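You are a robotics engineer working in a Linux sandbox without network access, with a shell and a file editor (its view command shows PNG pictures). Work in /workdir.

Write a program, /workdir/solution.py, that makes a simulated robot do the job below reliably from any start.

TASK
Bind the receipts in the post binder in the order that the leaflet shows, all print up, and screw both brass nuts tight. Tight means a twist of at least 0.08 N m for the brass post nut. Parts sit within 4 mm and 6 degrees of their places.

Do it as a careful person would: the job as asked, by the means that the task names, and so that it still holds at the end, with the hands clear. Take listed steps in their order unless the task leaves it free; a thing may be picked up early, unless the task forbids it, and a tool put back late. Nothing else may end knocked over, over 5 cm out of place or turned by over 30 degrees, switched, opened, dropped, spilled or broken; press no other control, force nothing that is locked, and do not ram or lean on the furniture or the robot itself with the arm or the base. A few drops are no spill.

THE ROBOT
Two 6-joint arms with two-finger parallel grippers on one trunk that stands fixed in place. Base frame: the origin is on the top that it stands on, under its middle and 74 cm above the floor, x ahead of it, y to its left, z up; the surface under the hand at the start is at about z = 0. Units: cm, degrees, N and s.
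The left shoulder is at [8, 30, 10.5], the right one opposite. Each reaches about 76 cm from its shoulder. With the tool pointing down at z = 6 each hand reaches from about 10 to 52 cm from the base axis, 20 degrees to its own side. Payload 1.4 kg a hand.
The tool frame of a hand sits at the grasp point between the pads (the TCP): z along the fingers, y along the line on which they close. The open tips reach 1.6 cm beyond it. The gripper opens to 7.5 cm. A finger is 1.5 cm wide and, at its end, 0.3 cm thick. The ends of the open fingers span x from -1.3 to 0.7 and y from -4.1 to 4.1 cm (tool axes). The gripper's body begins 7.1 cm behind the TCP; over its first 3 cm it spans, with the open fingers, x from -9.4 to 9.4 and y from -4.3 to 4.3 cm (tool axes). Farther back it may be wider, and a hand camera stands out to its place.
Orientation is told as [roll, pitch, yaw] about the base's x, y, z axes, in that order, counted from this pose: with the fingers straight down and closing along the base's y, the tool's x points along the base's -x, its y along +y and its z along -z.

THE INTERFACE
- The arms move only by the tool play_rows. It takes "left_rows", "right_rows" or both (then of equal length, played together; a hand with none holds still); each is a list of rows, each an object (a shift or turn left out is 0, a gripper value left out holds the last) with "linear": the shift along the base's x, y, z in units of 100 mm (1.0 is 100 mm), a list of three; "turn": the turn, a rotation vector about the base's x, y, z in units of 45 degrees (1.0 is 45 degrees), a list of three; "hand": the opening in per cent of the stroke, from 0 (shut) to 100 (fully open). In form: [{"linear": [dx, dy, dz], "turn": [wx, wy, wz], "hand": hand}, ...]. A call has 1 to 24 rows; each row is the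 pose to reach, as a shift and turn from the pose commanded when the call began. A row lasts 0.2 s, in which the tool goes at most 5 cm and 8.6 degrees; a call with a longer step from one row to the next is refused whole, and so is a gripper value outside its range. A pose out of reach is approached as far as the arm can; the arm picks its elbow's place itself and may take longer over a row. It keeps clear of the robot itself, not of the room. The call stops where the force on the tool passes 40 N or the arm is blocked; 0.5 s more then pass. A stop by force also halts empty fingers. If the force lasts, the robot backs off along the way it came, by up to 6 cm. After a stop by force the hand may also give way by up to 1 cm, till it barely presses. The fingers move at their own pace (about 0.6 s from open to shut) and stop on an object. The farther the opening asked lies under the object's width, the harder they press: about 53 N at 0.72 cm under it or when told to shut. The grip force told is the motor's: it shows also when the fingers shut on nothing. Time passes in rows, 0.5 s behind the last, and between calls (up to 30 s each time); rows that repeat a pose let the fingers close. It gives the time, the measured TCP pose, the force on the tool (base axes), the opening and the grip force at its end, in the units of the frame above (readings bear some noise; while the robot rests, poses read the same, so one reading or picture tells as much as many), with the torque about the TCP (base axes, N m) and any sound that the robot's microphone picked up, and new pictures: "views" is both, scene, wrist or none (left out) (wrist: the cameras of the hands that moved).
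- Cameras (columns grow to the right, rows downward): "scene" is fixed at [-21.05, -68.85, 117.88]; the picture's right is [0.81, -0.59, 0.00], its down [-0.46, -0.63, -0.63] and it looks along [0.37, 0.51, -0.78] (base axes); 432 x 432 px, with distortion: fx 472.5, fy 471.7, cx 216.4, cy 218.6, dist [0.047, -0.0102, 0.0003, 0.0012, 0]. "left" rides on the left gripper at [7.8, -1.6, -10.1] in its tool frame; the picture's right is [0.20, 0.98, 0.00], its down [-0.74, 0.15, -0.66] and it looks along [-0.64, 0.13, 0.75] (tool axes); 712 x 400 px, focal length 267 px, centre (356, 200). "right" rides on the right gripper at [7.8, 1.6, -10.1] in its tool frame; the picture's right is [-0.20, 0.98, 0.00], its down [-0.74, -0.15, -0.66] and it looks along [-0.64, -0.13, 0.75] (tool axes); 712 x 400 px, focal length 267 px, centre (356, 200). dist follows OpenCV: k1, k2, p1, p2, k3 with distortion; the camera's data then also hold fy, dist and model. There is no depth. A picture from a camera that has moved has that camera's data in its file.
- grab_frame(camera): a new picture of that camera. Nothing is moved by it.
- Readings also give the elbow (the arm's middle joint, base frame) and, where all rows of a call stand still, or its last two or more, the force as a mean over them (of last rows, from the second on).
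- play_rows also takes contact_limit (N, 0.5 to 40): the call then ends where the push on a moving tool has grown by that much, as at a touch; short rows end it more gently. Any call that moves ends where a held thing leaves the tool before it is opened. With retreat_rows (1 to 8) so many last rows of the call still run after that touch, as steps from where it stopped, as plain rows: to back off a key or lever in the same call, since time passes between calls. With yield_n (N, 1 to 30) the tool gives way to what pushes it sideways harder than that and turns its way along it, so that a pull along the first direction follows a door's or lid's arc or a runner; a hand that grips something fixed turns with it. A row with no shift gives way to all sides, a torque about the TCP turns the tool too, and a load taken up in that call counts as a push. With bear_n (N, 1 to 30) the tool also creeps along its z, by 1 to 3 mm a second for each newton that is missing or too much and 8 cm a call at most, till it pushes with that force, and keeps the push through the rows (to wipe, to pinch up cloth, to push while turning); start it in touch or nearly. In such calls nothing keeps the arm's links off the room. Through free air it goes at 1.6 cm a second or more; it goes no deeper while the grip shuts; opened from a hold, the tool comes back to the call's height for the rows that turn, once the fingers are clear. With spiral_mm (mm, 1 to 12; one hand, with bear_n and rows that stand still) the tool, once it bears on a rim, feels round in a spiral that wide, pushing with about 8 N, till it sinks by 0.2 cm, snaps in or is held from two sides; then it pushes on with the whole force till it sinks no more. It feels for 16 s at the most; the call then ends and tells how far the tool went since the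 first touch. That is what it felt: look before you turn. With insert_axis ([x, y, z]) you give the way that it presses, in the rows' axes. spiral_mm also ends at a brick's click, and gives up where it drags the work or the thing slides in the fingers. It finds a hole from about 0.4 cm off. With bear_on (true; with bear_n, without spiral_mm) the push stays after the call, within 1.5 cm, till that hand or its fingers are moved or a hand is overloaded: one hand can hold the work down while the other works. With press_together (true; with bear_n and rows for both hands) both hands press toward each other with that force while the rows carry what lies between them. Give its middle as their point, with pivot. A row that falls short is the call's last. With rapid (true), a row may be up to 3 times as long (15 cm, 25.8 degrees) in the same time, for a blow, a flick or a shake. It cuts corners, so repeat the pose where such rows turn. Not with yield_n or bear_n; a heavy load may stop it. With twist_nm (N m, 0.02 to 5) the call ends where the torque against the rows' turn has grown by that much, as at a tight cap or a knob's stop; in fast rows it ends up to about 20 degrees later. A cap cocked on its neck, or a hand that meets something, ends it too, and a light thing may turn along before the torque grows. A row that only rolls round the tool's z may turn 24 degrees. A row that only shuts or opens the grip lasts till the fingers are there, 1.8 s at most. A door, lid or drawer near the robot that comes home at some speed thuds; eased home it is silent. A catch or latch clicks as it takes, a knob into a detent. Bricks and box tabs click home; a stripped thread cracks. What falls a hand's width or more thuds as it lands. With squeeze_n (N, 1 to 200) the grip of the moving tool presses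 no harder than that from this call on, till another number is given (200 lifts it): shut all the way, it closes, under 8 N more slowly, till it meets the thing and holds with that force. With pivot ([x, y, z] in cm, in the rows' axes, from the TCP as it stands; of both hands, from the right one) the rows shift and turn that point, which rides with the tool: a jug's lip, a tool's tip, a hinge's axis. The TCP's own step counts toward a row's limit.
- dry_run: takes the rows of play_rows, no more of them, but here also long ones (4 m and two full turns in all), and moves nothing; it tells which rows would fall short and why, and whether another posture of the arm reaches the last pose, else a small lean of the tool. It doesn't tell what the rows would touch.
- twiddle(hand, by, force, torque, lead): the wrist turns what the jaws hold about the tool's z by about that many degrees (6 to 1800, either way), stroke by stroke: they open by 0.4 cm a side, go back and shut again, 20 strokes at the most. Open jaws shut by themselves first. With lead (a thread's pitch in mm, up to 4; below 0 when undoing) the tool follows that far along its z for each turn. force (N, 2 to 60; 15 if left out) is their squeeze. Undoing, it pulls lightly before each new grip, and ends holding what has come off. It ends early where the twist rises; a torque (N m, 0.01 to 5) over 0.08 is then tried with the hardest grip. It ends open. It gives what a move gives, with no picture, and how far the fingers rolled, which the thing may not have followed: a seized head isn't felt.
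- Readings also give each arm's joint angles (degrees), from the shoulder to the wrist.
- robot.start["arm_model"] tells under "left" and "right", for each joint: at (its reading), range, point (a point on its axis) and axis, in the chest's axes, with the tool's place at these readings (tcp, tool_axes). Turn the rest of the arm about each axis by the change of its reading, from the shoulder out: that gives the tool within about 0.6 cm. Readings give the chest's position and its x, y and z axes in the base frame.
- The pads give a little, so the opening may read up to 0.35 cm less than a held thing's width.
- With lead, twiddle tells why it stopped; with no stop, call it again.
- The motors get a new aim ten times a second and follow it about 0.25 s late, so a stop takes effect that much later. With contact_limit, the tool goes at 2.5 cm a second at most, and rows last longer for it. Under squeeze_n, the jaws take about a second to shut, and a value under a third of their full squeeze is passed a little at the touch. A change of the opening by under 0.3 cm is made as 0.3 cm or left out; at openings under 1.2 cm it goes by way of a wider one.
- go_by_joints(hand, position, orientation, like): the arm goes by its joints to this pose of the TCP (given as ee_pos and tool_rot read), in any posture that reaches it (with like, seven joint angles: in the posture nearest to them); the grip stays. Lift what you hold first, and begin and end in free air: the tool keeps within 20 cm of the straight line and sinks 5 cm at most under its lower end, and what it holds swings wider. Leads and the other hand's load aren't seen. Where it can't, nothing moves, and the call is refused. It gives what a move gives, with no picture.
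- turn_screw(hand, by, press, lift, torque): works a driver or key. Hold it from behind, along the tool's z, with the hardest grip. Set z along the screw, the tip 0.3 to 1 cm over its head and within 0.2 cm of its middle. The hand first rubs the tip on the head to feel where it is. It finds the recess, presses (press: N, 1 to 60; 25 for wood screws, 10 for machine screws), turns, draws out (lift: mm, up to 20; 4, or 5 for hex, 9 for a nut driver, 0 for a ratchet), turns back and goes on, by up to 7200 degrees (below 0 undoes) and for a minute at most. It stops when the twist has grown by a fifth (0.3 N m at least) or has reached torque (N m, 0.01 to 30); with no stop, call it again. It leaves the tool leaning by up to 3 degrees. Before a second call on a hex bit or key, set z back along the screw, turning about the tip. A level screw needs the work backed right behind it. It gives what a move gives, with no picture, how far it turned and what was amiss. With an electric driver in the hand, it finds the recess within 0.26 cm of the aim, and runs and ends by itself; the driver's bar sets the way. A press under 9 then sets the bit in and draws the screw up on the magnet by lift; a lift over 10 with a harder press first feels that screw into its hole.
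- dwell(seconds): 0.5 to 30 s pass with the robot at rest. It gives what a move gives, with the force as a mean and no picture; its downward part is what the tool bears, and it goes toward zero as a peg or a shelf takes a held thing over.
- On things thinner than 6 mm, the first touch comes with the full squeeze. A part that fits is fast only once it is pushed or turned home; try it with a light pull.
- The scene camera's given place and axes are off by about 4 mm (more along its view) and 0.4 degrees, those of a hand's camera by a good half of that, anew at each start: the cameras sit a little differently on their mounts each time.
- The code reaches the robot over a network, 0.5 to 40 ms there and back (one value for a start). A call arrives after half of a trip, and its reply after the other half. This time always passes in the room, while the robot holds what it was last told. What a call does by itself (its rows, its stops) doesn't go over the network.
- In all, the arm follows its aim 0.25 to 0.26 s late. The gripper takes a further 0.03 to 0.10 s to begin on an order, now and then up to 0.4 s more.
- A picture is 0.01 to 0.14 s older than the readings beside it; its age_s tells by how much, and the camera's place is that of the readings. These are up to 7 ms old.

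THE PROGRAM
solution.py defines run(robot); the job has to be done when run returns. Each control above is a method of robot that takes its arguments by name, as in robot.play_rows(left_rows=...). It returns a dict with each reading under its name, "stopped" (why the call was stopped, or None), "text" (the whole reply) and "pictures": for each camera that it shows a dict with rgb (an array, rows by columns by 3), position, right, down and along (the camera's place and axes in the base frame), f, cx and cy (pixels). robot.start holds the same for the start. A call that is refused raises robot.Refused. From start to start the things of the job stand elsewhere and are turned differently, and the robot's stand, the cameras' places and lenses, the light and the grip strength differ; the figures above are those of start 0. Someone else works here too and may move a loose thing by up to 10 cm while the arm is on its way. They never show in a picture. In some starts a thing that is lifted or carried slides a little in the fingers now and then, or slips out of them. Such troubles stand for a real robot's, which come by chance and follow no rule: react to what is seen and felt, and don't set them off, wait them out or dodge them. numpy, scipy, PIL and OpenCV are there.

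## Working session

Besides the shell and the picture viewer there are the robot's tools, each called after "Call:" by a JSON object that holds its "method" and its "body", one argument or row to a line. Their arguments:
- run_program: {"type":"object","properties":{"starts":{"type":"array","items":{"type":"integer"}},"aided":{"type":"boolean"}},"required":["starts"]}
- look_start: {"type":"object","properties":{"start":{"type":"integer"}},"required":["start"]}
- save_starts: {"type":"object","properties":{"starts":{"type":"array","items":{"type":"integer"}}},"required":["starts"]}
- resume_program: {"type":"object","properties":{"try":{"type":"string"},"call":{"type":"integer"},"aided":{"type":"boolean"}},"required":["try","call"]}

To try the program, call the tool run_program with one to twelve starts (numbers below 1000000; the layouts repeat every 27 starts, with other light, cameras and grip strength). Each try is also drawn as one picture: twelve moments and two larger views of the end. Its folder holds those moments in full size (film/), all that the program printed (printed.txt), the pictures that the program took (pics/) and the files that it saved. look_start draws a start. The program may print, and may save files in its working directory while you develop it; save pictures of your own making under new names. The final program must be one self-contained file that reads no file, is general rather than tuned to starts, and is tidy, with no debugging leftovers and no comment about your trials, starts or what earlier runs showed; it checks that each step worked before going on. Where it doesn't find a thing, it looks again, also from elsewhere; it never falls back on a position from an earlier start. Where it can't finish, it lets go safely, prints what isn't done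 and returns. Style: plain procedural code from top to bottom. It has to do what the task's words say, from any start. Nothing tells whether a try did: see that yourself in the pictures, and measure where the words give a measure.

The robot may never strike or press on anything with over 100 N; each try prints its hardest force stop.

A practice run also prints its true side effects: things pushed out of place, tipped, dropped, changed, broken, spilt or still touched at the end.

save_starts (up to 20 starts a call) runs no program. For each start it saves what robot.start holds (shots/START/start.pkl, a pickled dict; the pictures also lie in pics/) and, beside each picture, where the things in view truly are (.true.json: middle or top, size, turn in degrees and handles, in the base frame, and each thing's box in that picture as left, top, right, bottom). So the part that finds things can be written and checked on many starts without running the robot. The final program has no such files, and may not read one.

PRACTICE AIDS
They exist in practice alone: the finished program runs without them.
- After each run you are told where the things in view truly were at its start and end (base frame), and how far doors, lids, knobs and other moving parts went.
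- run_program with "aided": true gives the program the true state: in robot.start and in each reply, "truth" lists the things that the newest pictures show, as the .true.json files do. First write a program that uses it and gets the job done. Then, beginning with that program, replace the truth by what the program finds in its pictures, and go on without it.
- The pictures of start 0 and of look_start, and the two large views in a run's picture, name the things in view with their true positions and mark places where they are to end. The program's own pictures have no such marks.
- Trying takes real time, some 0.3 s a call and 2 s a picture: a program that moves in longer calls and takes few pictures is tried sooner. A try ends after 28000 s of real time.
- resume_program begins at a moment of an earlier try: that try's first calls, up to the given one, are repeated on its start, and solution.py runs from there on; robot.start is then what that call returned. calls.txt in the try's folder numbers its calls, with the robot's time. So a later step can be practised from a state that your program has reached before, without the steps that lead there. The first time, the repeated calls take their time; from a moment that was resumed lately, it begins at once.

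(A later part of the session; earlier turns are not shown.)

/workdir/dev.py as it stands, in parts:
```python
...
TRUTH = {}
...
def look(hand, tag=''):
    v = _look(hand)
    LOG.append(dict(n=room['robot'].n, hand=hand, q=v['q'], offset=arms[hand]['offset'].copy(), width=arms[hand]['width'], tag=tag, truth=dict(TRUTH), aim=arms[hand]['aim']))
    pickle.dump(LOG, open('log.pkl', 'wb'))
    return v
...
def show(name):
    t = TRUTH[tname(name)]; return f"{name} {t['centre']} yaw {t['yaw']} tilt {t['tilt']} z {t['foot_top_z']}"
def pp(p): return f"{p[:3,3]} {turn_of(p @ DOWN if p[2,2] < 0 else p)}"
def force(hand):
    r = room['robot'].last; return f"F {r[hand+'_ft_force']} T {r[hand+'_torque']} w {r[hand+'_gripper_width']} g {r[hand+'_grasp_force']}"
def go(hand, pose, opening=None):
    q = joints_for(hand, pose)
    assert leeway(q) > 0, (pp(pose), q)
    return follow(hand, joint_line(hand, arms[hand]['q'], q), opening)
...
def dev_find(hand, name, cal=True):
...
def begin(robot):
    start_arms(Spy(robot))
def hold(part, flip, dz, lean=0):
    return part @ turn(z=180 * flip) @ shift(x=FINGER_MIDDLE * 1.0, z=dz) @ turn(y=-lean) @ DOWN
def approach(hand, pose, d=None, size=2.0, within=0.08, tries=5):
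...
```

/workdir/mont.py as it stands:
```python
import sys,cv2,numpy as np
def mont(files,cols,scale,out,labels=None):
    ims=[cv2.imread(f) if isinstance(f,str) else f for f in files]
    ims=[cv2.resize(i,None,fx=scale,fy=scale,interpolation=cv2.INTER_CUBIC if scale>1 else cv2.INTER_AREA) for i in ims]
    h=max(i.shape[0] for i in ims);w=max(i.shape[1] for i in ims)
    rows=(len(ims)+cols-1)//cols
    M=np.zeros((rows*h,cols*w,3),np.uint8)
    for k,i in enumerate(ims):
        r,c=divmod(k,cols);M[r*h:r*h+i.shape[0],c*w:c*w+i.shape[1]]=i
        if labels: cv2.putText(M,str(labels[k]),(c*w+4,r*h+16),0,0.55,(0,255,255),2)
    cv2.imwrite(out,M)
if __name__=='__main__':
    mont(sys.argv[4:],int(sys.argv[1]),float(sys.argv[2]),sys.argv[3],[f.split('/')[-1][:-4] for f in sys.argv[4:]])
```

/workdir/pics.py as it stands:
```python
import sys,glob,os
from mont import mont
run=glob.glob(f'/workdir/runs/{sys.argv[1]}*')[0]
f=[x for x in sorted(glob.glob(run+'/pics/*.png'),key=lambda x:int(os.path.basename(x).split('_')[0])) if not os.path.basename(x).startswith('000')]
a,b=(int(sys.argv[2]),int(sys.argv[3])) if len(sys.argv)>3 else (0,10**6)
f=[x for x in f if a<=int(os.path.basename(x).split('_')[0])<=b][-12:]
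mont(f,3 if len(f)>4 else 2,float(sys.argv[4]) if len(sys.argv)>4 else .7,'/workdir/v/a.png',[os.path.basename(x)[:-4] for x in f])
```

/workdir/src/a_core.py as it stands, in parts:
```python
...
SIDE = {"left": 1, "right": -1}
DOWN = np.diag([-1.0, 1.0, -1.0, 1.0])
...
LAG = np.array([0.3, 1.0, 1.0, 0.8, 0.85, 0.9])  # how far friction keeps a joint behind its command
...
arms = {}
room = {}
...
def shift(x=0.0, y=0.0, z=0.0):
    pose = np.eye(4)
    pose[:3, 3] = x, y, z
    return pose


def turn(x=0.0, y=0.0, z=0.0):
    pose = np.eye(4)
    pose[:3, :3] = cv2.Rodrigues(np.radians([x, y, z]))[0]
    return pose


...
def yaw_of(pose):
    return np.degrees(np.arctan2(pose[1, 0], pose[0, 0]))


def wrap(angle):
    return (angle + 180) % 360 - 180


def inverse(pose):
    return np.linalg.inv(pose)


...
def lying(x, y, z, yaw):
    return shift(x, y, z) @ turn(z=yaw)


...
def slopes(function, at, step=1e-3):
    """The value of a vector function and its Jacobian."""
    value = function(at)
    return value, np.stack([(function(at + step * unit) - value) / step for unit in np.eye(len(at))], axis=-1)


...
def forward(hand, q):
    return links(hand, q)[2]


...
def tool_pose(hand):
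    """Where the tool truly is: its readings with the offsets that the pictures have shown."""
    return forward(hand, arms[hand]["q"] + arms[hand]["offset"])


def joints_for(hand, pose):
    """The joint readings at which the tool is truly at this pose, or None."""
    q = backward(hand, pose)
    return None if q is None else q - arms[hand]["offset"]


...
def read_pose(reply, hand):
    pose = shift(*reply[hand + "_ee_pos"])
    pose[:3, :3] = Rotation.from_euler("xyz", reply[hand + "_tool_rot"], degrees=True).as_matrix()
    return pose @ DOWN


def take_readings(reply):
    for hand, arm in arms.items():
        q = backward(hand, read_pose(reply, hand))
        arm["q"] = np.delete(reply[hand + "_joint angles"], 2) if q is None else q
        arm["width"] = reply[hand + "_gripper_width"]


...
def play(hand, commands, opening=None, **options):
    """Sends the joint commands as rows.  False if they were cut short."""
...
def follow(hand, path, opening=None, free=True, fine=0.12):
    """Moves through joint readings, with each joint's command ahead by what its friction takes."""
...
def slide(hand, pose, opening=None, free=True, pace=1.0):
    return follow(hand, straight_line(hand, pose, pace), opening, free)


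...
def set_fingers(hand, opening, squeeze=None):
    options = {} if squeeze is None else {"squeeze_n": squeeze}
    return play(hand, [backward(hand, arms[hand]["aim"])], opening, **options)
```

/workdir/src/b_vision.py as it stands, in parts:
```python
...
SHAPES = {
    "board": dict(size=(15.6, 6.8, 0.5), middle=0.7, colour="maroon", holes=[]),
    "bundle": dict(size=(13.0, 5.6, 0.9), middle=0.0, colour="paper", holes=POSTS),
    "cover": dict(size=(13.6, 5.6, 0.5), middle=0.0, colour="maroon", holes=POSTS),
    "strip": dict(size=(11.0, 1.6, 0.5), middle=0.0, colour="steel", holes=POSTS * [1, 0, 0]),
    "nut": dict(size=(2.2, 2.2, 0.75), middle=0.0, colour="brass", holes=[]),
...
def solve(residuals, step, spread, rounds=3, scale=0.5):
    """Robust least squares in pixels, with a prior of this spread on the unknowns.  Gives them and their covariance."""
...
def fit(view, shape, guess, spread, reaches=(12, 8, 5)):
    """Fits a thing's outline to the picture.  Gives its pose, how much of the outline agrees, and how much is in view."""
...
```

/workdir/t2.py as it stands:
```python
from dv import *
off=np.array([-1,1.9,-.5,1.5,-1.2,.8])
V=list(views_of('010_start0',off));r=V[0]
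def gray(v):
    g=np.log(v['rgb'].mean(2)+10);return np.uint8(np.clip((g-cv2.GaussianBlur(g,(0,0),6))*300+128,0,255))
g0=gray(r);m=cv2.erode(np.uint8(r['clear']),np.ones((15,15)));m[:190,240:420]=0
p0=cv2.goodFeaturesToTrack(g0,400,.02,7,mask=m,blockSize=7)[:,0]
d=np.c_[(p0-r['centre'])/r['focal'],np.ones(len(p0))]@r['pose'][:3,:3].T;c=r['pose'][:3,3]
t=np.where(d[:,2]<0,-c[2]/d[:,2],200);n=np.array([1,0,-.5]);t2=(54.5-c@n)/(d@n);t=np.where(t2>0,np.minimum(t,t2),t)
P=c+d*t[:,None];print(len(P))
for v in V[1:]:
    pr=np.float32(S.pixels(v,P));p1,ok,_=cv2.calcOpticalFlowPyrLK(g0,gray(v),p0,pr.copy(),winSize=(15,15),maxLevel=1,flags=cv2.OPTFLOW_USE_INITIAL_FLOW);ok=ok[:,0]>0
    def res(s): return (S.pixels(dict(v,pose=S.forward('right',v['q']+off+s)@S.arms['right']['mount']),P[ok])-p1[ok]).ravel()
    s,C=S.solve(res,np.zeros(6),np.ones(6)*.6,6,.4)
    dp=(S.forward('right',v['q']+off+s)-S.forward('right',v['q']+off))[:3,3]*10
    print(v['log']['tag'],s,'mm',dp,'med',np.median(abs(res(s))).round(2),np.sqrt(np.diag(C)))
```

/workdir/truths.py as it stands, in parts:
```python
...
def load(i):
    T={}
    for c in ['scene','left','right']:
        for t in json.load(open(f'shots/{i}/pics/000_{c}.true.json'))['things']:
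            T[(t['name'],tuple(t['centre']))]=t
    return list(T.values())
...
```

```bash
cd /workdir
cat >> dev.py <<'E'
def home_in(hand, goal, gap=0.7, within=0.04, tries=8):
    a = arms[hand]; t = joints_for(hand, goal)
    r = np.linalg.norm(goal[:2, 3] - [6, 30 * SIDE[hand]]); up = np.array([0, -np.degrees(gap / r), 0, 0, 0, 0])
    d = np.array([1, 1, 1, 1, 1, 1.]); size = np.array([1, 1.5, 1.5, 2, 2, 2.])
    back = t + up - d * (size + LAG); end = t + up + d * LAG
    play(hand, [back, back, back] + [back + (end - back) * p for p in (.3, .55, .75, .9, 1)] + [end, end])
    fix = np.zeros(6); W = np.array([0, 0, 0, 1, 1, 1.]); base = a['q'].copy()
    for k in range(tries):
        q = a['q']
        def err(c):
            p = forward(hand, q + a['offset'] + np.r_[0, c[0], 0, c[1:]]); return np.r_[(p - goal)[:3, 3], wrap(yaw_of(p) - yaw_of(goal)) * 0.07]
        e, J = slopes(err, np.array([-up[1], 0, 0, 0])); c = np.array([-up[1], 0, 0, 0]) - np.linalg.solve(J, e)
        e = e - J[:, 0] * e[2] / J[2, 0]
        print('   home', e, c)
        if np.linalg.norm(e) < within: break
        want = np.r_[base[:3], q[3:] + c[1:]]
        back = want - W * (size + LAG); end = want + W * LAG + fix
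        play(hand, [back, back] + [back + (end - back) * p for p in (.4, .7, .9, 1)] + [end])
        fix += W * (want - a['q']) * 0.4
    return c[0]
def stroke(hand, degrees, rows=5):
    q = arms[hand]['q']; e2 = np.eye(6)[1]
    play(hand, [q] + [q + e2 * (degrees + np.sign(degrees) * LAG[1]) * k / rows for k in range(1, rows + 1)] + [q + e2 * (degrees + np.sign(degrees) * LAG[1])])
def nut_truth(near):
    return min(TRUTH['nuts'], key=lambda t: np.linalg.norm(np.array(t['centre'][:2]) - near[:2]))
def resync(r, h):
    take_readings(r); arms[h]['aim'] = read_pose(r, h)
E
cat > e5.py <<'E'
def run(robot):
    begin(robot); h = 'right'; R = room['robot']
    go('left', lying(25, 45, 14, 30) @ DOWN)
    go(h, lying(35, -20, 13, 40) @ DOWN, 4.5); dev_find(h, 'yellow bundle')
    nut = lying(37.8, -26.4, .75, 0)
    go(h, hold(nut, 0, 5), 4.5); v = look(h); f = fit(v, SHAPES['nut'], nut, [1, 1, .1, .5, .5, .1]); nut = lying(*f['pose'][:2, 3], .75, 0); print(pp(f['pose']), f['agree'])
    slide(h, hold(nut, 0, 2.5)); approach(h, hold(nut, 0, 1.4), within=.15); slide(h, hold(nut, 0, 0.7), free=False); look(h); print(force(h), pp(tool_pose(h)))
    set_fingers(h, 0, 40); print(force(h)); slide(h, hold(nut, 0, 10)); v = look(h); print(force(h), TRUTH['nuts'])
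    f = fit(v, SHAPES['nut'], tool_pose(h) @ inverse(hold(np.eye(4), 0, .9)), [.5, .5, .3, 1, 1, .1]); inhand = inverse(tool_pose(h)) @ f['pose']; print(pp(inhand), f['agree'], f['seen'])
    inhand[:3, :3] = DOWN[:3, :3]; e = np.zeros(2); post = np.array([34.2, -0.9])
    at = lambda z: lying(*(post - e), z, 110) @ inverse(inhand)
    go(h, at(11))
    for k in range(2):
        home_in(h, at(9.3)); look(h); t = nut_truth(post); e = t['centre'][:2] - (tool_pose(h) @ inhand)[:2, 3]; print(t, pp(tool_pose(h) @ inhand))
    c = home_in(h, at(9.3)); look(h); print(nut_truth(post))
    for s in (c, .7, .7):
        stroke(h, s); look(h); print(s, nut_truth(post), pp(tool_pose(h) @ inhand), force(h), show('board'))
    print('calls', R.n)
    r = R.twiddle(hand=h, by=360, force=15, lead=1.0, torque=0.12); resync(r, h); print(r['text']); look(h); print(nut_truth(post), show('board'))
    r = R.twiddle(hand=h, by=720, force=15, lead=1.0, torque=0.12); resync(r, h); print(r['time_s']); look(h); print(nut_truth(post), show('board'))
E
./mk e5.py
```

```text
(no output)
```

Call:
{"method": "run_program", "body": {
  "starts": [0],
  "aided": true
}}

```text
start 0: the program ran to its end; ended at 181 s after 46 calls; force stops 0; side effects: rb nut1 is still touched; picture: runs/013_start0/film.png
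truly, at the start (base frame, cm): green tab card middle [24.2, 39.5, 1.4], turned 9.0 degrees; green banded receipt bundle middle [39.1, -38.7, 0.5], turned 35.0 degrees; orange tab card middle [47.6, 31.4, 1.4], turned -11.0 degrees; orange banded receipt bundle middle [22.5, -25.1, 0.5], turned 23.0 degrees; blue tab card middle [26.8, 22.5, 1.4], turned 9.0 degrees; blue banded receipt bundle middle [61.9, -27.4, 0.5], turned 103.0 degrees; red tab card middle [46.0, 23.0, 1.4], turned -11.0 degrees; red banded receipt bundle middle [17.6, 0.3, 0.5], turned -56.0 degrees; yellow tab card middle [25.5, 31.0, 1.4], turned 9.0 degrees; yellow banded receipt bundle middle [41.6, -14.4, 0.5], turned 10.0 degrees; binder front cover middle [48.5, 40.0, 1.6], turned -11.0 degrees; steel clamp strip middle [49.0, -3.0, 1.6], turned -117.0 degrees; brass post nut middle [45.6, -24.4, 0.7], turned -151.0 degrees; brass post nut middle [37.8, -26.4, 0.7], turned -145.0 degrees; card rest middle [46.9, 31.6, 0.7], turned -101.0 degrees; card rest middle [24.8, 30.9, 0.7], turned -81.0 degrees
truly, at the end (base frame, cm): green tab card middle [24.2, 39.5, 1.4], turned 9.0 degrees; green banded receipt bundle middle [39.1, -38.7, 0.5], turned 35.0 degrees; orange tab card middle [47.6, 31.4, 1.4], turned -11.0 degrees; orange banded receipt bundle middle [22.5, -25.1, 0.5], turned 23.0 degrees; blue tab card middle [26.8, 22.5, 1.4], turned 9.0 degrees; blue banded receipt bundle middle [61.9, -27.4, 0.5], turned 103.0 degrees; red tab card middle [46.0, 23.0, 1.4], turned -11.0 degrees; red banded receipt bundle middle [17.6, 0.3, 0.5], turned -56.0 degrees; yellow tab card middle [25.5, 31.0, 1.4], turned 9.0 degrees; yellow banded receipt bundle middle [41.6, -14.4,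 0.5], turned 10.0 degrees; binder front cover middle [48.5, 40.0, 1.6], turned -11.0 degrees; steel clamp strip middle [49.0, -3.0, 1.6], turned -117.0 degrees; brass post nut middle [45.6, -24.4, 0.7], turned -151.0 degrees; brass post nut middle [34.7, -1.0, 8.5], turned 170.0 degrees; binder back board middle [32.9, 2.4, 4.1], turned -88.0 degrees; small black stamp middle [23.0, 51.5, 2.9], turned -83.0 degrees
0.1 ]
   home [-0.04  0.11  0.    0.01] [0.81 0.12 0.37 0.18]
   home [ 0.08  0.11  0.   -0.01] [ 0.81  0.34  0.   -0.11]
{'name': 'brass post nut', 'centre': [34.2, -1.0, 10.0], 'size': [2.2, 2.2, 1.3], 'yaw': -37.0, 'tilt': 0, 'foot_top_z': [9.3, 10.6]}
0.8079780116102039 {'name': 'brass post nut', 'centre': [34.2, -1.0, 9.3], 'size': [2.2, 2.2, 1.3], 'yaw': -37.0, 'tilt': 1, 'foot_top_z': [8.6, 10.0]} [34.08 -0.58  9.15] [  0.1    0.04 109.91] F [-2.5, -3.3, -1.1] T [0.01, 0.0, 0.02] w 2.03 g 36.8 board [32.5, 2.4, 4.1] yaw -90.0 tilt 0 z [0.0, 8.3]
0.7 {'name': 'brass post nut', 'centre': [34.2, -1.0, 9.3], 'size': [2.2, 2.2, 1.3], 'yaw': -37.0, 'tilt': 1, 'foot_top_z': [8.6, 10.0]} [34.09 -0.56  9.11] [  0.1    0.04 109.91] F [-0.2, -1.7, 1.9] T [-0.03, 0.05, -0.01] w 2.03 g 37.1 board [32.5, 2.4, 4.1] yaw -90.0 tilt 0 z [0.0, 8.3]
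0.7 {'name': 'brass post nut', 'centre': [34.2, -1.1, 8.9], 'size': [2.2, 2.2, 1.3], 'yaw': -37.0, 'tilt': 1, 'foot_top_z': [8.2, 9.6]} [34.09 -0.66  8.71] [  0.2    0.82 109.8 ] F [-4.7, -5.3, -1.5] T [-0.01, -0.01, 0.0] w 2.03 g 37.0 board [32.5, 2.4, 4.1] yaw -90.0 tilt 0 z [0.0, 8.3]
calls 42
   [43] twiddle None ['fingers rolled: 142.0', 'strokes: 6']
time_s: 143.2
left_ee_pos: [24.28, 44.83, 14.01]
left_tool_rot: [0.5, 1.1, 29.7]
left_ft_force: [1.1, 0.7, 0.1]
left_mean force: [1.33, 0.71, 0.24]
left_torque: [-0.06, -0.01, 0.01]
left_gripper_width: 7.49
left_grasp_force: 0.0
left_joint angles: [-37.2, 2.4, 0.0, 98.9, 79.7, 90.6, -7.5]
left_elbow: [8.5, 31.91, 36.89]
right_ee_pos: [34.19, -0.36, 5.63]
right_tool_rot: [0.8, -1.4, -75.4]
right_ft_force: [-0.6, -1.1, 2.1]
right_mean force: [-1.37, -1.19, 2.32]
right_torque: [-0.08, -0.02, 0.03]
right_gripper_width: 7.49
right_grasp_force: 0.0
right_joint angles: [41.6, 26.8, 0.0, 86.8, 66.4, 91.6, 117.0]
right_elbow: [16.4, -20.8, 34.11]
chest position: [0.02, -0.0, 10.5]
chest axes: [[1.0, 0.0, 0.0], [0.0, 1.0, 0.0], [0.0, 0.0, 1.0]]
fingers rolled: 142.0
strokes: 6
{'name': 'brass post nut', 'centre': [34.4, -0.9, 8.5], 'size': [2.2, 2.2, 1.3], 'yaw': 171.0, 'tilt': 0, 'foot_top_z': [7.8, 9.1]} board [32.6, 2.4, 4.1] yaw -89.0 tilt 0 z [0.0, 8.3]
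   [45] twiddle the arm has no room for the strokes ['fingers rolled: 3.0', 'strokes: 3', 'stopped: the arm has no room for the strokes']
180.7
{'name': 'brass post nut', 'centre': [34.7, -1.0, 8.5], 'size': [2.2, 2.2, 1.3], 'yaw': 170.0, 'tilt': 0, 'foot_top_z': [7.8, 9.1]} board [32.9, 2.4, 4.1] yaw -88.0 tilt 0 z [0.0, 8.3]
```

```bash
cd /workdir && cat runs/013_start0/printed.txt | grep -v "^left"; python3 pics.py 013
```

```text
calib err [ 0.62  0.18  0.9  -0.74 -3.04  2.2 ] offset [-0.94  1.7  -0.36  1.01 -1.47  1.18] agree 1.00
found yellow bundle [ 41.62 -14.38   0.85] [ 0.22 -0.42 10.03] agree 1.00 seen 0.83 | yellow bundle [41.6, -14.4, 0.5] yaw 10.0 tilt 0 z [0.0, 0.9]
[ 37.54 -26.65   0.73] [-0.01 -0.01  0.  ] 1.0
   approach [-0.05  0.12  0.01] [-0.22  0.12 -0.13  0.05 -0.02 -0.14]
F [0.4, 0.3, 3.7] T [0.0, 0.08, -0.06] w 4.49 g 0.0 [ 37.32 -26.59   1.49] [ 0.09 -0.04 -0.02]
F [2.3, -0.1, 5.6] T [-0.03, 0.13, -0.07] w 2.03 g 37.1
F [0.2, -1.5, -4.7] T [-0.05, -0.08, 0.03] w 2.03 g 36.8 [{'name': 'brass post nut', 'centre': [45.6, -24.4, 0.7], 'size': [2.2, 2.2, 1.3], 'yaw': -151.0, 'tilt': 0, 'foot_top_z': [0.0, 1.3]}, {'name': 'brass post nut', 'centre': [37.8, -26.6, 9.8], 'size': [2.2, 2.2, 1.3], 'yaw': -147.0, 'tilt': 0, 'foot_top_z': [9.1, 10.4]}]
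[ 0.29 -0.07  1.  ] [-0.   -0.03  0.  ] 0.6363636363636364 0.34375
   home [-0.22 -0.31  0.    0.01] [ 0.46 -0.93 -0.06  0.09]
   home [ 0.08  0.09  0.   -0.  ] [ 0.52  0.3  -0.03 -0.03]
   home [0.09 0.18 0.   0.02] [0.55 0.42 0.2  0.27]
   home [ 0.   -0.03  0.   -0.01] [ 0.51 -0.03 -0.08 -0.11]
{'name': 'brass post nut', 'centre': [34.3, -1.3, 9.8], 'size': [2.2, 2.2, 1.3], 'yaw': -37.0, 'tilt': 0, 'foot_top_z': [9.1, 10.4]} [34.21 -0.91  9.64] [  0.34  -1.11 109.89]
   home [ 0.02 -0.07  0.   -0.  ] [ 0.97 -0.11 -0.2  -0.  ]
   home [-0.07 -0.1   0.   -0.01] [ 1.03 -0.28 -0.03 -0.12]
   home [ 0.01  0.1   0.   -0.01] [ 0.99  0.21  0.17 -0.13]
   home [-0.02 -0.05  0.   -0.01] [ 1.02 -0.11 -0.06 -0.11]
   home [0.04 0.11 0.   0.01] [0.96 0.23 0.15 0.17]
   home [-0.11 -0.07  0.   -0.01] [ 0.99 -0.27  0.12 -0.12]
   home [-0.03 -0.    0.   -0.  ] [ 0.94 -0.05  0.09 -0.02]
{'name': 'brass post nut', 'centre': [34.2, -0.9, 10.1], 'size': [2.2, 2.2, 1.3], 'yaw': -37.0, 'tilt': 1, 'foot_top_z': [9.4, 10.7]} [34.07 -0.5   9.93] [  0.49  -1.07 109.98]
   home [-0.13 -0.15  0.   -0.01] [ 0.73 -0.45  0.01 -0.1 ]
   home [ 0.05 -0.03  0.   -0.  ] [ 0.77  0.02 -0.19 -0.01]
   home [-0.2  -0.11  0.   -0.01] [ 0.79 -0.47  0.29 -0.11]
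   home [ 0.08  0.08  0.   -0.01] [ 0.77  0.28 -0.06 -0.11]
   home [-0.01  0.09  0.   -0.  ] [ 0.8   0.16  0.22 -0.02]
   home [ 0.01 -0.15  0.   -0.01] [ 0.79 -0.25 -0.34 -0.1 ]
   home [-0.04  0.11  0.    0.01] [0.81 0.12 0.37 0.18]
   home [ 0.08  0.11  0.   -0.01] [ 0.81  0.34  0.   -0.11]
{'name': 'brass post nut', 'centre': [34.2, -1.0, 10.0], 'size': [2.2, 2.2, 1.3], 'yaw': -37.0, 'tilt': 0, 'foot_top_z': [9.3, 10.6]}
0.8079780116102039 {'name': 'brass post nut', 'centre': [34.2, -1.0, 9.3], 'size': [2.2, 2.2, 1.3], 'yaw': -37.0, 'tilt': 1, 'foot_top_z': [8.6, 10.0]} [34.08 -0.58  9.15] [  0.1    0.04 109.91] F [-2.5, -3.3, -1.1] T [0.01, 0.0, 0.02] w 2.03 g 36.8 board [32.5, 2.4, 4.1] yaw -90.0 tilt 0 z [0.0, 8.3]
0.7 {'name': 'brass post nut', 'centre': [34.2, -1.0, 9.3], 'size': [2.2, 2.2, 1.3], 'yaw': -37.0, 'tilt': 1, 'foot_top_z': [8.6, 10.0]} [34.09 -0.56  9.11] [  0.1    0.04 109.91] F [-0.2, -1.7, 1.9] T [-0.03, 0.05, -0.01] w 2.03 g 37.1 board [32.5, 2.4, 4.1] yaw -90.0 tilt 0 z [0.0, 8.3]
0.7 {'name': 'brass post nut', 'centre': [34.2, -1.1, 8.9], 'size': [2.2, 2.2, 1.3], 'yaw': -37.0, 'tilt': 1, 'foot_top_z': [8.2, 9.6]} [34.09 -0.66  8.71] [  0.2    0.82 109.8 ] F [-4.7, -5.3, -1.5] T [-0.01, -0.01, 0.0] w 2.03 g 37.0 board [32.5, 2.4, 4.1] yaw -90.0 tilt 0 z [0.0, 8.3]
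calls 42
   [43] twiddle None ['fingers rolled: 142.0', 'strokes: 6']
time_s: 143.2
right_ee_pos: [34.19, -0.36, 5.63]
right_tool_rot: [0.8, -1.4, -75.4]
right_ft_force: [-0.6, -1.1, 2.1]
right_mean force: [-1.37, -1.19, 2.32]
right_torque: [-0.08, -0.02, 0.03]
right_gripper_width: 7.49
right_grasp_force: 0.0
right_joint angles: [41.6, 26.8, 0.0, 86.8, 66.4, 91.6, 117.0]
right_elbow: [16.4, -20.8, 34.11]
chest position: [0.02, -0.0, 10.5]
chest axes: [[1.0, 0.0, 0.0], [0.0, 1.0, 0.0], [0.0, 0.0, 1.0]]
fingers rolled: 142.0
strokes: 6
{'name': 'brass post nut', 'centre': [34.4, -0.9, 8.5], 'size': [2.2, 2.2, 1.3], 'yaw': 171.0, 'tilt': 0, 'foot_top_z': [7.8, 9.1]} board [32.6, 2.4, 4.1] yaw -89.0 tilt 0 z [0.0, 8.3]
   [45] twiddle the arm has no room for the strokes ['fingers rolled: 3.0', 'strokes: 3', 'stopped: the arm has no room for the strokes']
180.7
{'name': 'brass post nut', 'centre': [34.7, -1.0, 8.5], 'size': [2.2, 2.2, 1.3], 'yaw': 170.0, 'tilt': 0, 'foot_top_z': [7.8, 9.1]} board [32.9, 2.4, 4.1] yaw -88.0 tilt 0 z [0.0, 8.3]
```

View /workdir/v/a.png

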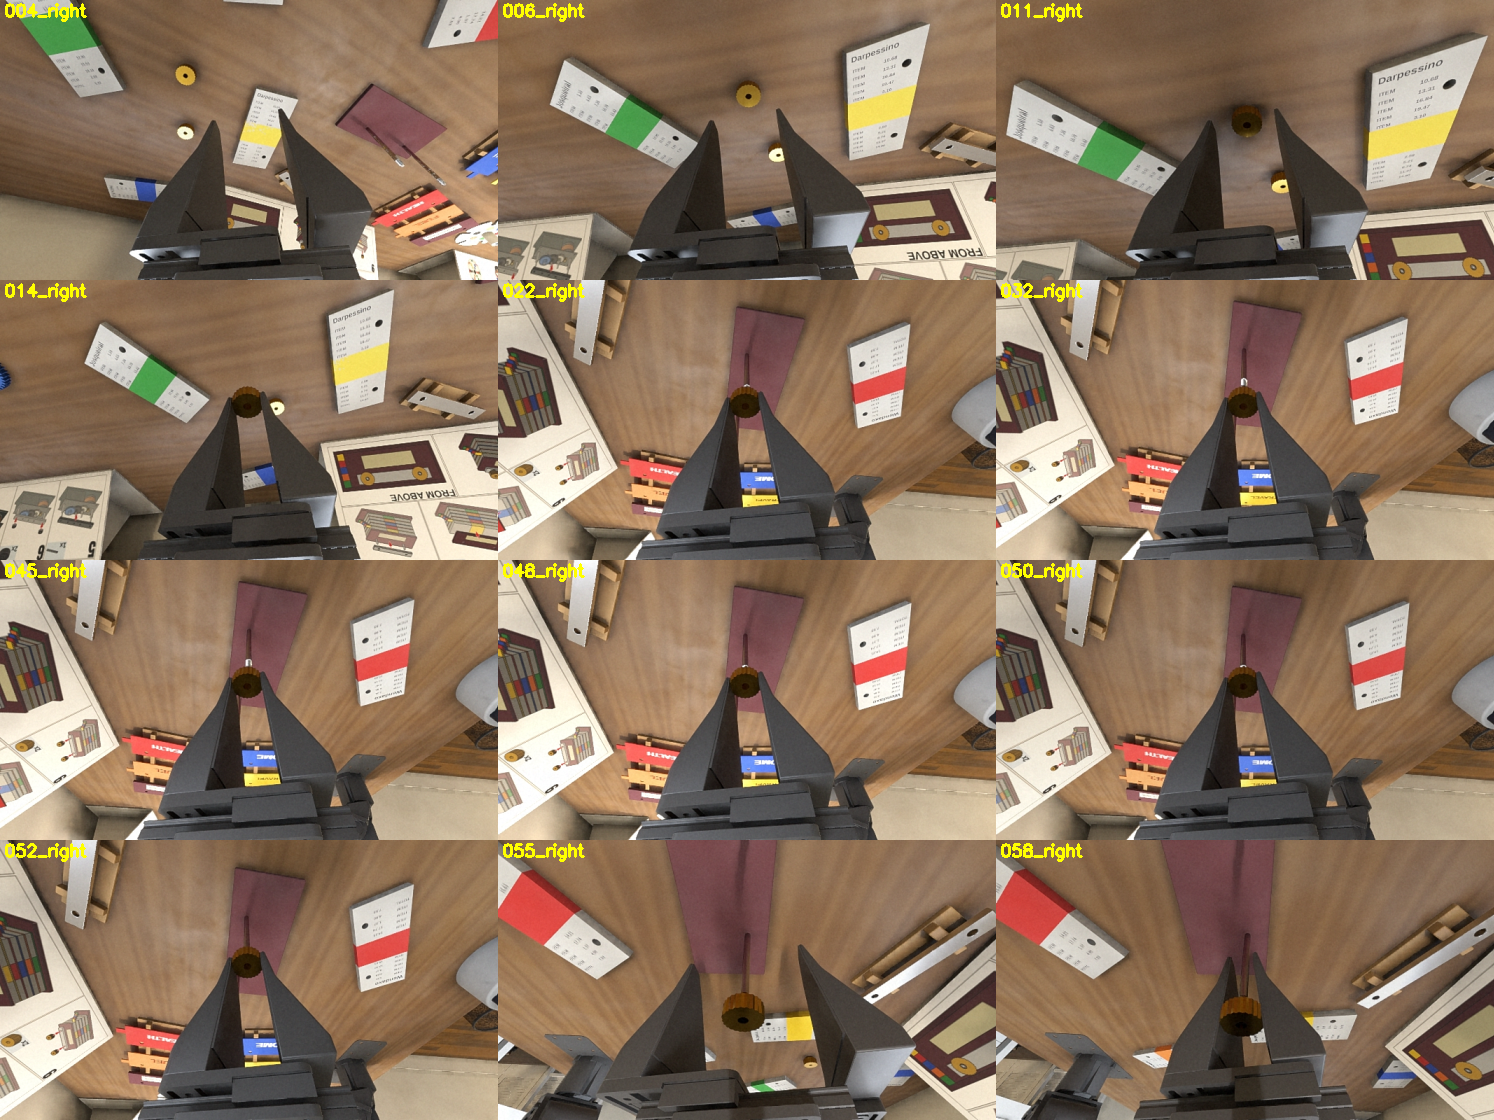

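```bash
cd /workdir && cat >> dev.py <<'E'
def restore(robot, run, n):
    begin(robot)
    for e in pickle.load(open(f'/workdir/runs/{run}/log.pkl', 'rb')):
        if e['n'] <= n: arms[e['hand']].update(offset=e['offset'], aim=e['aim'])
E
cat > e6.py <<'E'
def run(robot):
    restore(robot, '013_start0', 42); h = 'right'; R = room['robot']; post = np.array([34.2, -0.9])
    inhand = shift(0.29, -0.07, 1.0) @ DOWN
    def rep(tag):
        look(h); t = nut_truth(post); print(tag, t['centre'], t['yaw'], t['tilt'], t['foot_top_z'], pp(tool_pose(h) @ inhand), force(h), show('board'))
    for s in (.7, .7, 1):
        stroke(h, s); rep('press')
    nut = tool_pose(h) @ inhand; xy = nut[:2, 3]; z = nut[2, 3]
    def swing(a, b, z, opening=None):
        follow(h, [joints_for(h, lying(*xy, z, y) @ inverse(inhand)) for y in np.linspace(a, b, int(abs(a - b) / 6) + 2)], opening, free=False)
    for k in range(5):
        swing(110, 30, z - .3); rep('half'); swing(30, -50, z - .3); rep('turned')
        z = (tool_pose(h) @ inhand)[2, 3]
        set_fingers(h, 4.5); rep('open'); swing(-50, 110, z); rep('back'); set_fingers(h, 0, 15); print(force(h))
E
./mk e6.py
```

```text
(no output)
```

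Call:
{"method": "resume_program", "body": {
  "try": "013_start0",
  "call": 42,
  "aided": true
}}

```text
start 0: the program ran to its end; ended at 163 s after 56 calls; force stops 0; side effects: rb nut1 is still touched; picture: runs/014_start0/film.png
truly, at the start (base frame, cm): green tab card middle [24.2, 39.5, 1.4], turned 9.0 degrees; green banded receipt bundle middle [39.1, -38.7, 0.5], turned 35.0 degrees; orange tab card middle [47.6, 31.4, 1.4], turned -11.0 degrees; orange banded receipt bundle middle [22.5, -25.1, 0.5], turned 23.0 degrees; blue tab card middle [26.8, 22.5, 1.4], turned 9.0 degrees; blue banded receipt bundle middle [61.9, -27.4, 0.5], turned 103.0 degrees; red tab card middle [46.0, 23.0, 1.4], turned -11.0 degrees; red banded receipt bundle middle [17.6, 0.3, 0.5], turned -56.0 degrees; yellow tab card middle [25.5, 31.0, 1.4], turned 9.0 degrees; yellow banded receipt bundle middle [41.6, -14.4, 0.5], turned 10.0 degrees; binder front cover middle [48.5, 40.0, 1.6], turned -11.0 degrees; steel clamp strip middle [49.0, -3.0, 1.6], turned -117.0 degrees; brass post nut middle [45.6, -24.4, 0.7], turned -151.0 degrees; brass post nut middle [37.8, -26.4, 0.7], turned -145.0 degrees; card rest middle [46.9, 31.6, 0.7], turned -101.0 degrees; card rest middle [24.8, 30.9, 0.7], turned -81.0 degrees
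truly, at the end (base frame, cm): green tab card middle [24.2, 39.5, 1.4], turned 9.0 degrees; green banded receipt bundle middle [39.1, -38.7, 0.5], turned 35.0 degrees; orange tab card middle [47.6, 31.4, 1.4], turned -11.0 degrees; orange banded receipt bundle middle [22.5, -25.1, 0.5], turned 23.0 degrees; blue tab card middle [26.8, 22.5, 1.4], turned 9.0 degrees; blue banded receipt bundle middle [61.9, -27.4, 0.5], turned 103.0 degrees; red tab card middle [46.0, 23.0, 1.4], turned -11.0 degrees; red banded receipt bundle middle [17.6, 0.3, 0.5], turned -56.0 degrees; yellow tab card middle [25.5, 31.0, 1.4], turned 9.0 degrees; yellow banded receipt bundle middle [41.6, -14.4, 0.5], turned 10.0 degrees; binder front cover middle [48.5, 40.0, 1.6], turned -11.0 degrees; steel clamp strip middle [49.0, -3.0, 1.6], turned -117.0 degrees; brass post nut middle [45.6, -24.4, 0.7], turned -151.0 degrees; brass post nut middle [34.3, -1.1, 8.3], turned -116.0 degrees; binder back board middle [32.7, 2.3, 4.1], turned -91.0 degrees; small black stamp middle [23.0, 51.5, 2.9], turned -83.0 degrees
6] T [0.0, -0.11, -0.1] w 1.99 g 15.4
half [34.3, -1.1, 8.5] -81.0 0 [7.8, 9.1] [34.01 -0.73  7.02] [-0.04  0.86 30.38] F [5.8, 6.7, 2.2] T [0.05, 0.05, 0.14] w 1.99 g 15.6 board [32.6, 2.3, 4.2] yaw -90.0 tilt 0 z [0.0, 8.3]
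turned [34.3, -1.1, 8.4] -161.0 0 [7.7, 9.0] [34.08 -0.57  7.03] [ -0.02  -0.29 -49.55] F [5.6, 7.1, 2.8] T [0.1, -0.04, 0.14] w 1.99 g 15.7 board [32.6, 2.3, 4.1] yaw -90.0 tilt 0 z [0.0, 8.3]
open [34.3, -1.1, 8.4] -161.0 0 [7.7, 9.0] [34.18 -0.69  7.03] [ -0.09  -0.16 -50.06] F [3.2, 3.4, -0.4] T [0.07, 0.01, 0.14] w 4.49 g 0.0 board [32.6, 2.3, 4.1] yaw -90.0 tilt 0 z [0.0, 8.3]
back [34.3, -1.1, 8.4] -161.0 0 [7.7, 9.0] [33.86 -0.8   6.35] [  0.28   1.18 109.59] F [6.6, 8.2, 2.1] T [-0.08, -0.05, -0.1] w 4.49 g 0.0 board [32.6, 2.3, 4.1] yaw -90.0 tilt 0 z [0.0, 8.3]
F [5.7, 6.8, 1.2] T [-0.05, 0.05, -0.09] w 2.07 g 11.6
half [34.6, -1.0, 8.4] 120.0 0 [7.7, 9.0] [34.2  -0.76  6.18] [-0.17  0.61 30.38] F [7.4, 8.2, 2.2] T [0.13, -0.02, 0.15] w 2.07 g 11.7 board [32.8, 2.4, 4.1] yaw -89.0 tilt 0 z [0.0, 8.3]
turned [34.6, -1.0, 8.4] 41.0 0 [7.7, 9.0] [34.31 -0.46  6.24] [  0.18  -0.6  -49.43] F [8.2, 7.8, 2.6] T [0.06, -0.04, 0.14] w 2.03 g 11.3 board [32.8, 2.4, 4.1] yaw -89.0 tilt 0 z [0.0, 8.3]
open [34.6, -1.0, 8.4] 41.0 0 [7.7, 9.0] [34.27 -0.52  6.17] [ -0.04  -0.53 -50.24] F [6.1, 5.2, 0.0] T [0.05, 0.0, 0.01] w 4.52 g 0.0 board [32.8, 2.4, 4.1] yaw -89.0 tilt 0 z [0.0, 8.3]
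back [34.6, -1.0, 8.4] 41.0 0 [7.7, 9.0] [33.88 -0.71  5.56] [  0.22   1.09 109.6 ] F [8.0, 8.7, 2.8] T [-0.13, -0.02, -0.1] w 4.52 g 0.0 board [32.8, 2.4, 4.1] yaw -89.0 tilt 0 z [0.0, 8.3]
F [3.2, 3.9, -0.1] T [-0.03, -0.07, -0.09] w 1.83 g 12.7
half [34.5, -1.1, 8.4] -36.0 0 [7.7, 9.0] [34.21 -0.78  5.43] [-0.28  0.26 30.58] F [4.9, 5.1, 1.1] T [0.07, 0.02, 0.12] w 1.83 g 12.1 board [32.8, 2.3, 4.1] yaw -90.0 tilt 0 z [0.0, 8.3]
turned [34.4, -1.1, 8.3] -116.0 0 [7.7, 9.0] [34.15 -0.7   5.47] [ -0.16  -0.1  -49.56] F [7.3, 6.3, 2.3] T [0.0, -0.12, 0.1] w 1.79 g 12.9 board [32.7, 2.3, 4.1] yaw -91.0 tilt 0 z [0.0, 8.3]
open [34.4, -1.1, 8.3] -116.0 0 [7.7, 9.0] [34.16 -0.68  5.47] [ -0.19  -0.12 -50.16] F [7.4, 6.2, 1.6] T [-0.03, 0.03, 0.09] w 4.52 g 0.1 board [32.7, 2.3, 4.1] yaw -91.0 tilt 0 z [0.0, 8.3]
back [34.4, -1.1, 8.3] -116.0 0 [7.7, 9.0] [33.79 -0.8   4.8 ] [  0.18   1.25 109.6 ] F [7.6, 9.0, 1.4] T [-0.12, -0.01, -0.1] w 4.52 g 0.0 board [32.7, 2.3, 4.1] yaw -91.0 tilt 0 z [0.0, 8.3]
F [4.3, 5.5, -0.8] T [-0.04, 0.03, -0.07] w 1.87 g 14.2
```

```bash
cd /workdir && cat runs/014*/printed.txt | sed 's/tilt 0 z \[0.0, 8.3\]//'; python3 - <<'E'
import cv2
from mont import mont
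p='/workdir/runs/013_start0/pics/'
mont([cv2.imread(p+f)[y:y+120,x:x+120] for f,x,y in [('006_right.png',300,80),('011_right.png',300,110),('014_right.png',295,110),('045_right.png',295,110),('055_right.png',290,180),('058_right.png',290,180)]],3,4,'v/a.png')
E
```

```text
press [34.2, -1.0, 8.6] -47.0 2 [7.9, 9.3] [34.09 -0.63  8.4 ] [  0.2    1.24 109.8 ] F [-4.0, -3.8, -0.5] T [-0.01, -0.02, 0.01] w 1.95 g 32.2 board [32.5, 2.4, 4.1] yaw -90.0 
press [34.2, -1.0, 8.5] -47.0 1 [7.8, 9.2] [34.11 -0.66  8.31] [  0.17   1.4  109.79] F [-5.0, -6.2, 1.2] T [0.1, -0.13, 0.02] w 1.95 g 32.0 board [32.5, 2.4, 4.2] yaw -91.0 tilt 1 z [0.0, 8.4]
press [34.2, -1.0, 8.5] -47.0 1 [7.8, 9.2] [34.06 -0.63  8.3 ] [  0.17   1.4  109.89] F [-5.0, -5.4, 1.7] T [0.05, -0.11, 0.03] w 1.95 g 32.3 board [32.5, 2.4, 4.2] yaw -91.0 tilt 1 z [0.0, 8.4]
half [34.1, -1.0, 8.5] -126.0 0 [7.8, 9.1] [33.84 -0.72  8.29] [ 0.41  0.36 30.29] F [7.4, 8.6, 6.1] T [-0.05, 0.01, 0.11] w 1.95 g 32.0 board [32.4, 2.4, 4.1] yaw -91.0 
turned [34.1, -1.0, 8.5] 154.0 0 [7.8, 9.1] [33.88 -0.47  8.38] [  0.7    0.07 -49.56] F [5.8, 6.1, 6.8] T [-0.05, 0.13, 0.14] w 1.95 g 32.0 board [32.4, 2.4, 4.1] yaw -91.0 
open [34.1, -1.0, 8.5] 154.0 0 [7.8, 9.1] [33.99 -0.65  8.29] [  0.51  -0.08 -49.95] F [3.3, 4.5, 2.6] T [-0.01, 0.1, 0.1] w 4.56 g 0.2 board [32.4, 2.4, 4.1] yaw -91.0 
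back [34.1, -1.0, 8.5] 154.0 0 [7.8, 9.1] [34.02 -0.75  7.72] [ -0.27   1.42 109.51] F [8.2, 9.8, 3.0] T [-0.04, 0.14, -0.11] w 4.56 g 0.1 board [32.4, 2.4, 4.1] yaw -91.0 
F [7.6, 9.0, 5.1] T [-0.01, 0.16, -0.08] w 2.15 g 13.3
half [34.5, -0.9, 8.4] 76.0 0 [7.8, 9.1] [33.93 -0.68  7.63] [ 0.28  0.85 30.38] F [9.2, 9.5, 3.6] T [0.11, -0.04, 0.14] w 2.15 g 12.1 board [32.7, 2.5, 4.1] yaw -89.0 
turned [34.6, -0.9, 8.4] -3.0 0 [7.8, 9.1] [34.15 -0.19  7.7 ] [  0.39  -0.12 -49.15] F [7.1, 7.4, 2.7] T [0.12, -0.08, 0.13] w 2.15 g 12.4 board [32.8, 2.5, 4.1] yaw -89.0 
open [34.6, -0.9, 8.4] -3.0 0 [7.8, 9.1] [34.06 -0.58  7.51] [ -0.15  -0.02 -50.06] F [6.6, 6.7, 1.8] T [0.01, 0.07, 0.1] w 4.52 g 0.0 board [32.8, 2.5, 4.1] yaw -89.0 
back [34.6, -0.9, 8.4] -3.0 0 [7.8, 9.1] [33.94 -0.69  7.09] [ -0.12   1.03 109.51] F [7.2, 8.8, 2.7] T [-0.06, 0.07, -0.11] w 4.52 g 0.0 board [32.8, 2.5, 4.1] yaw -89.0 
F [4.4, 5.7, 0.6] T [0.0, -0.11, -0.1] w 1.99 g 15.4
half [34.3, -1.1, 8.5] -81.0 0 [7.8, 9.1] [34.01 -0.73  7.02] [-0.04  0.86 30.38] F [5.8, 6.7, 2.2] T [0.05, 0.05, 0.14] w 1.99 g 15.6 board [32.6, 2.3, 4.2] yaw -90.0 
turned [34.3, -1.1, 8.4] -161.0 0 [7.7, 9.0] [34.08 -0.57  7.03] [ -0.02  -0.29 -49.55] F [5.6, 7.1, 2.8] T [0.1, -0.04, 0.14] w 1.99 g 15.7 board [32.6, 2.3, 4.1] yaw -90.0 
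open [34.3, -1.1, 8.4] -161.0 0 [7.7, 9.0] [34.18 -0.69  7.03] [ -0.09  -0.16 -50.06] F [3.2, 3.4, -0.4] T [0.07, 0.01, 0.14] w 4.49 g 0.0 board [32.6, 2.3, 4.1] yaw -90.0 
back [34.3, -1.1, 8.4] -161.0 0 [7.7, 9.0] [33.86 -0.8   6.35] [  0.28   1.18 109.59] F [6.6, 8.2, 2.1] T [-0.08, -0.05, -0.1] w 4.49 g 0.0 board [32.6, 2.3, 4.1] yaw -90.0 
F [5.7, 6.8, 1.2] T [-0.05, 0.05, -0.09] w 2.07 g 11.6
half [34.6, -1.0, 8.4] 120.0 0 [7.7, 9.0] [34.2  -0.76  6.18] [-0.17  0.61 30.38] F [7.4, 8.2, 2.2] T [0.13, -0.02, 0.15] w 2.07 g 11.7 board [32.8, 2.4, 4.1] yaw -89.0 
turned [34.6, -1.0, 8.4] 41.0 0 [7.7, 9.0] [34.31 -0.46  6.24] [  0.18  -0.6  -49.43] F [8.2, 7.8, 2.6] T [0.06, -0.04, 0.14] w 2.03 g 11.3 board [32.8, 2.4, 4.1] yaw -89.0 
open [34.6, -1.0, 8.4] 41.0 0 [7.7, 9.0] [34.27 -0.52  6.17] [ -0.04  -0.53 -50.24] F [6.1, 5.2, 0.0] T [0.05, 0.0, 0.01] w 4.52 g 0.0 board [32.8, 2.4, 4.1] yaw -89.0 
back [34.6, -1.0, 8.4] 41.0 0 [7.7, 9.0] [33.88 -0.71  5.56] [  0.22   1.09 109.6 ] F [8.0, 8.7, 2.8] T [-0.13, -0.02, -0.1] w 4.52 g 0.0 board [32.8, 2.4, 4.1] yaw -89.0 
F [3.2, 3.9, -0.1] T [-0.03, -0.07, -0.09] w 1.83 g 12.7
half [34.5, -1.1, 8.4] -36.0 0 [7.7, 9.0] [34.21 -0.78  5.43] [-0.28  0.26 30.58] F [4.9, 5.1, 1.1] T [0.07, 0.02, 0.12] w 1.83 g 12.1 board [32.8, 2.3, 4.1] yaw -90.0 
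turned [34.4, -1.1, 8.3] -116.0 0 [7.7, 9.0] [34.15 -0.7   5.47] [ -0.16  -0.1  -49.56] F [7.3, 6.3, 2.3] T [0.0, -0.12, 0.1] w 1.79 g 12.9 board [32.7, 2.3, 4.1] yaw -91.0 
open [34.4, -1.1, 8.3] -116.0 0 [7.7, 9.0] [34.16 -0.68  5.47] [ -0.19  -0.12 -50.16] F [7.4, 6.2, 1.6] T [-0.03, 0.03, 0.09] w 4.52 g 0.1 board [32.7, 2.3, 4.1] yaw -91.0 
back [34.4, -1.1, 8.3] -116.0 0 [7.7, 9.0] [33.79 -0.8   4.8 ] [  0.18   1.25 109.6 ] F [7.6, 9.0, 1.4] T [-0.12, -0.01, -0.1] w 4.52 g 0.0 board [32.7, 2.3, 4.1] yaw -91.0 
F [4.3, 5.5, -0.8] T [-0.04, 0.03, -0.07] w 1.87 g 14.2
```

View /workdir/v/a.png

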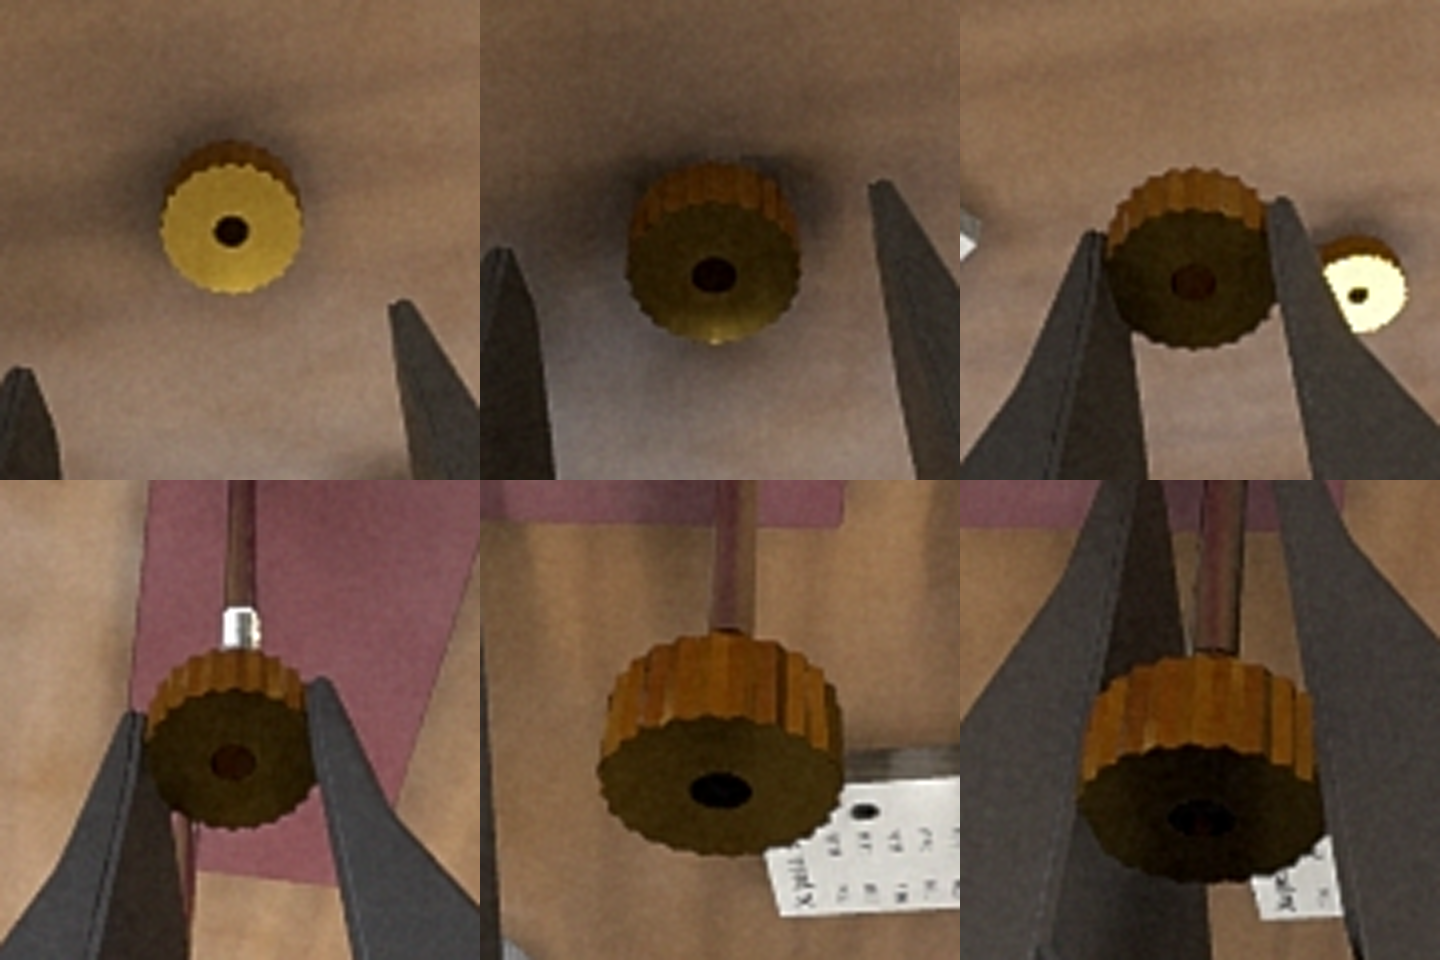

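```bash
cd /workdir
cat > e7.py <<'E'
def run(robot):
    begin(robot); h = 'right'; a = arms[h]; rng = np.random.default_rng(0); out = []
    for (x, y, yaw, lean) in [(32.5, -6, 90, 0), (32.5, -20, -90, 0)]:
        goal = lying(x, y, 13, yaw) @ turn(y=-lean) @ DOWN; go(h, goal, 5.6); t = joints_for(h, goal); print(t)
        for size, parts in [(2, (.4, .7, .9, 1)), (1, (.5, 1)), (1, (1,)), (.6, (1,)), (1.5, np.linspace(.1, 1, 10))]:
            E = []; base = a['q'].copy(); W = np.array([0, 0, 0, 1, 1, 1.])
            for k in range(10):
                want = base + W * rng.uniform(-.3, .3, 6); back = want - W * (size + LAG); end = want + W * LAG
                play(h, [back, back] + [back + (end - back) * p for p in parts] + [end, end, want]); E.append(a['q'] - want)
            E = np.array(E); print('wrist', size, len(parts), E.mean(0), E.std(0))
        e2 = np.eye(6)[1]
        for prof in [(.2, .4, .6, .8, 1, 1), np.linspace(.3, 1, 14), (1, 1), (.4, .55, .7, .85, 1, 1)]:
            E = []
            for k in range(6):
                d = np.ones(6); size = np.array([1, 1.5, 1.5, 2, 2, 2.]); back = t - d * (size + LAG); end = t + d * LAG
                play(h, [back, back, back] + [back + (end - back) * p for p in (.3, .55, .75, .9, 1)] + [end, end, t]); q = a['q'].copy()
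                play(h, [q]); q1 = a['q'].copy()
                play(h, [q + e2 * 3.2 * p for p in prof]); dq = a['q'] - q1
                E.append(np.r_[dq, 10 * (forward(h, a['q']) - forward(h, q1 + e2 * dq))[:2, 3], 10 * (forward(h, q1) - forward(h, q))[:2, 3]])
            E = np.array(E); print('stroke', len(prof), E.mean(0), E.std(0))
E
./mk e7.py
```

```text
(no output)
```

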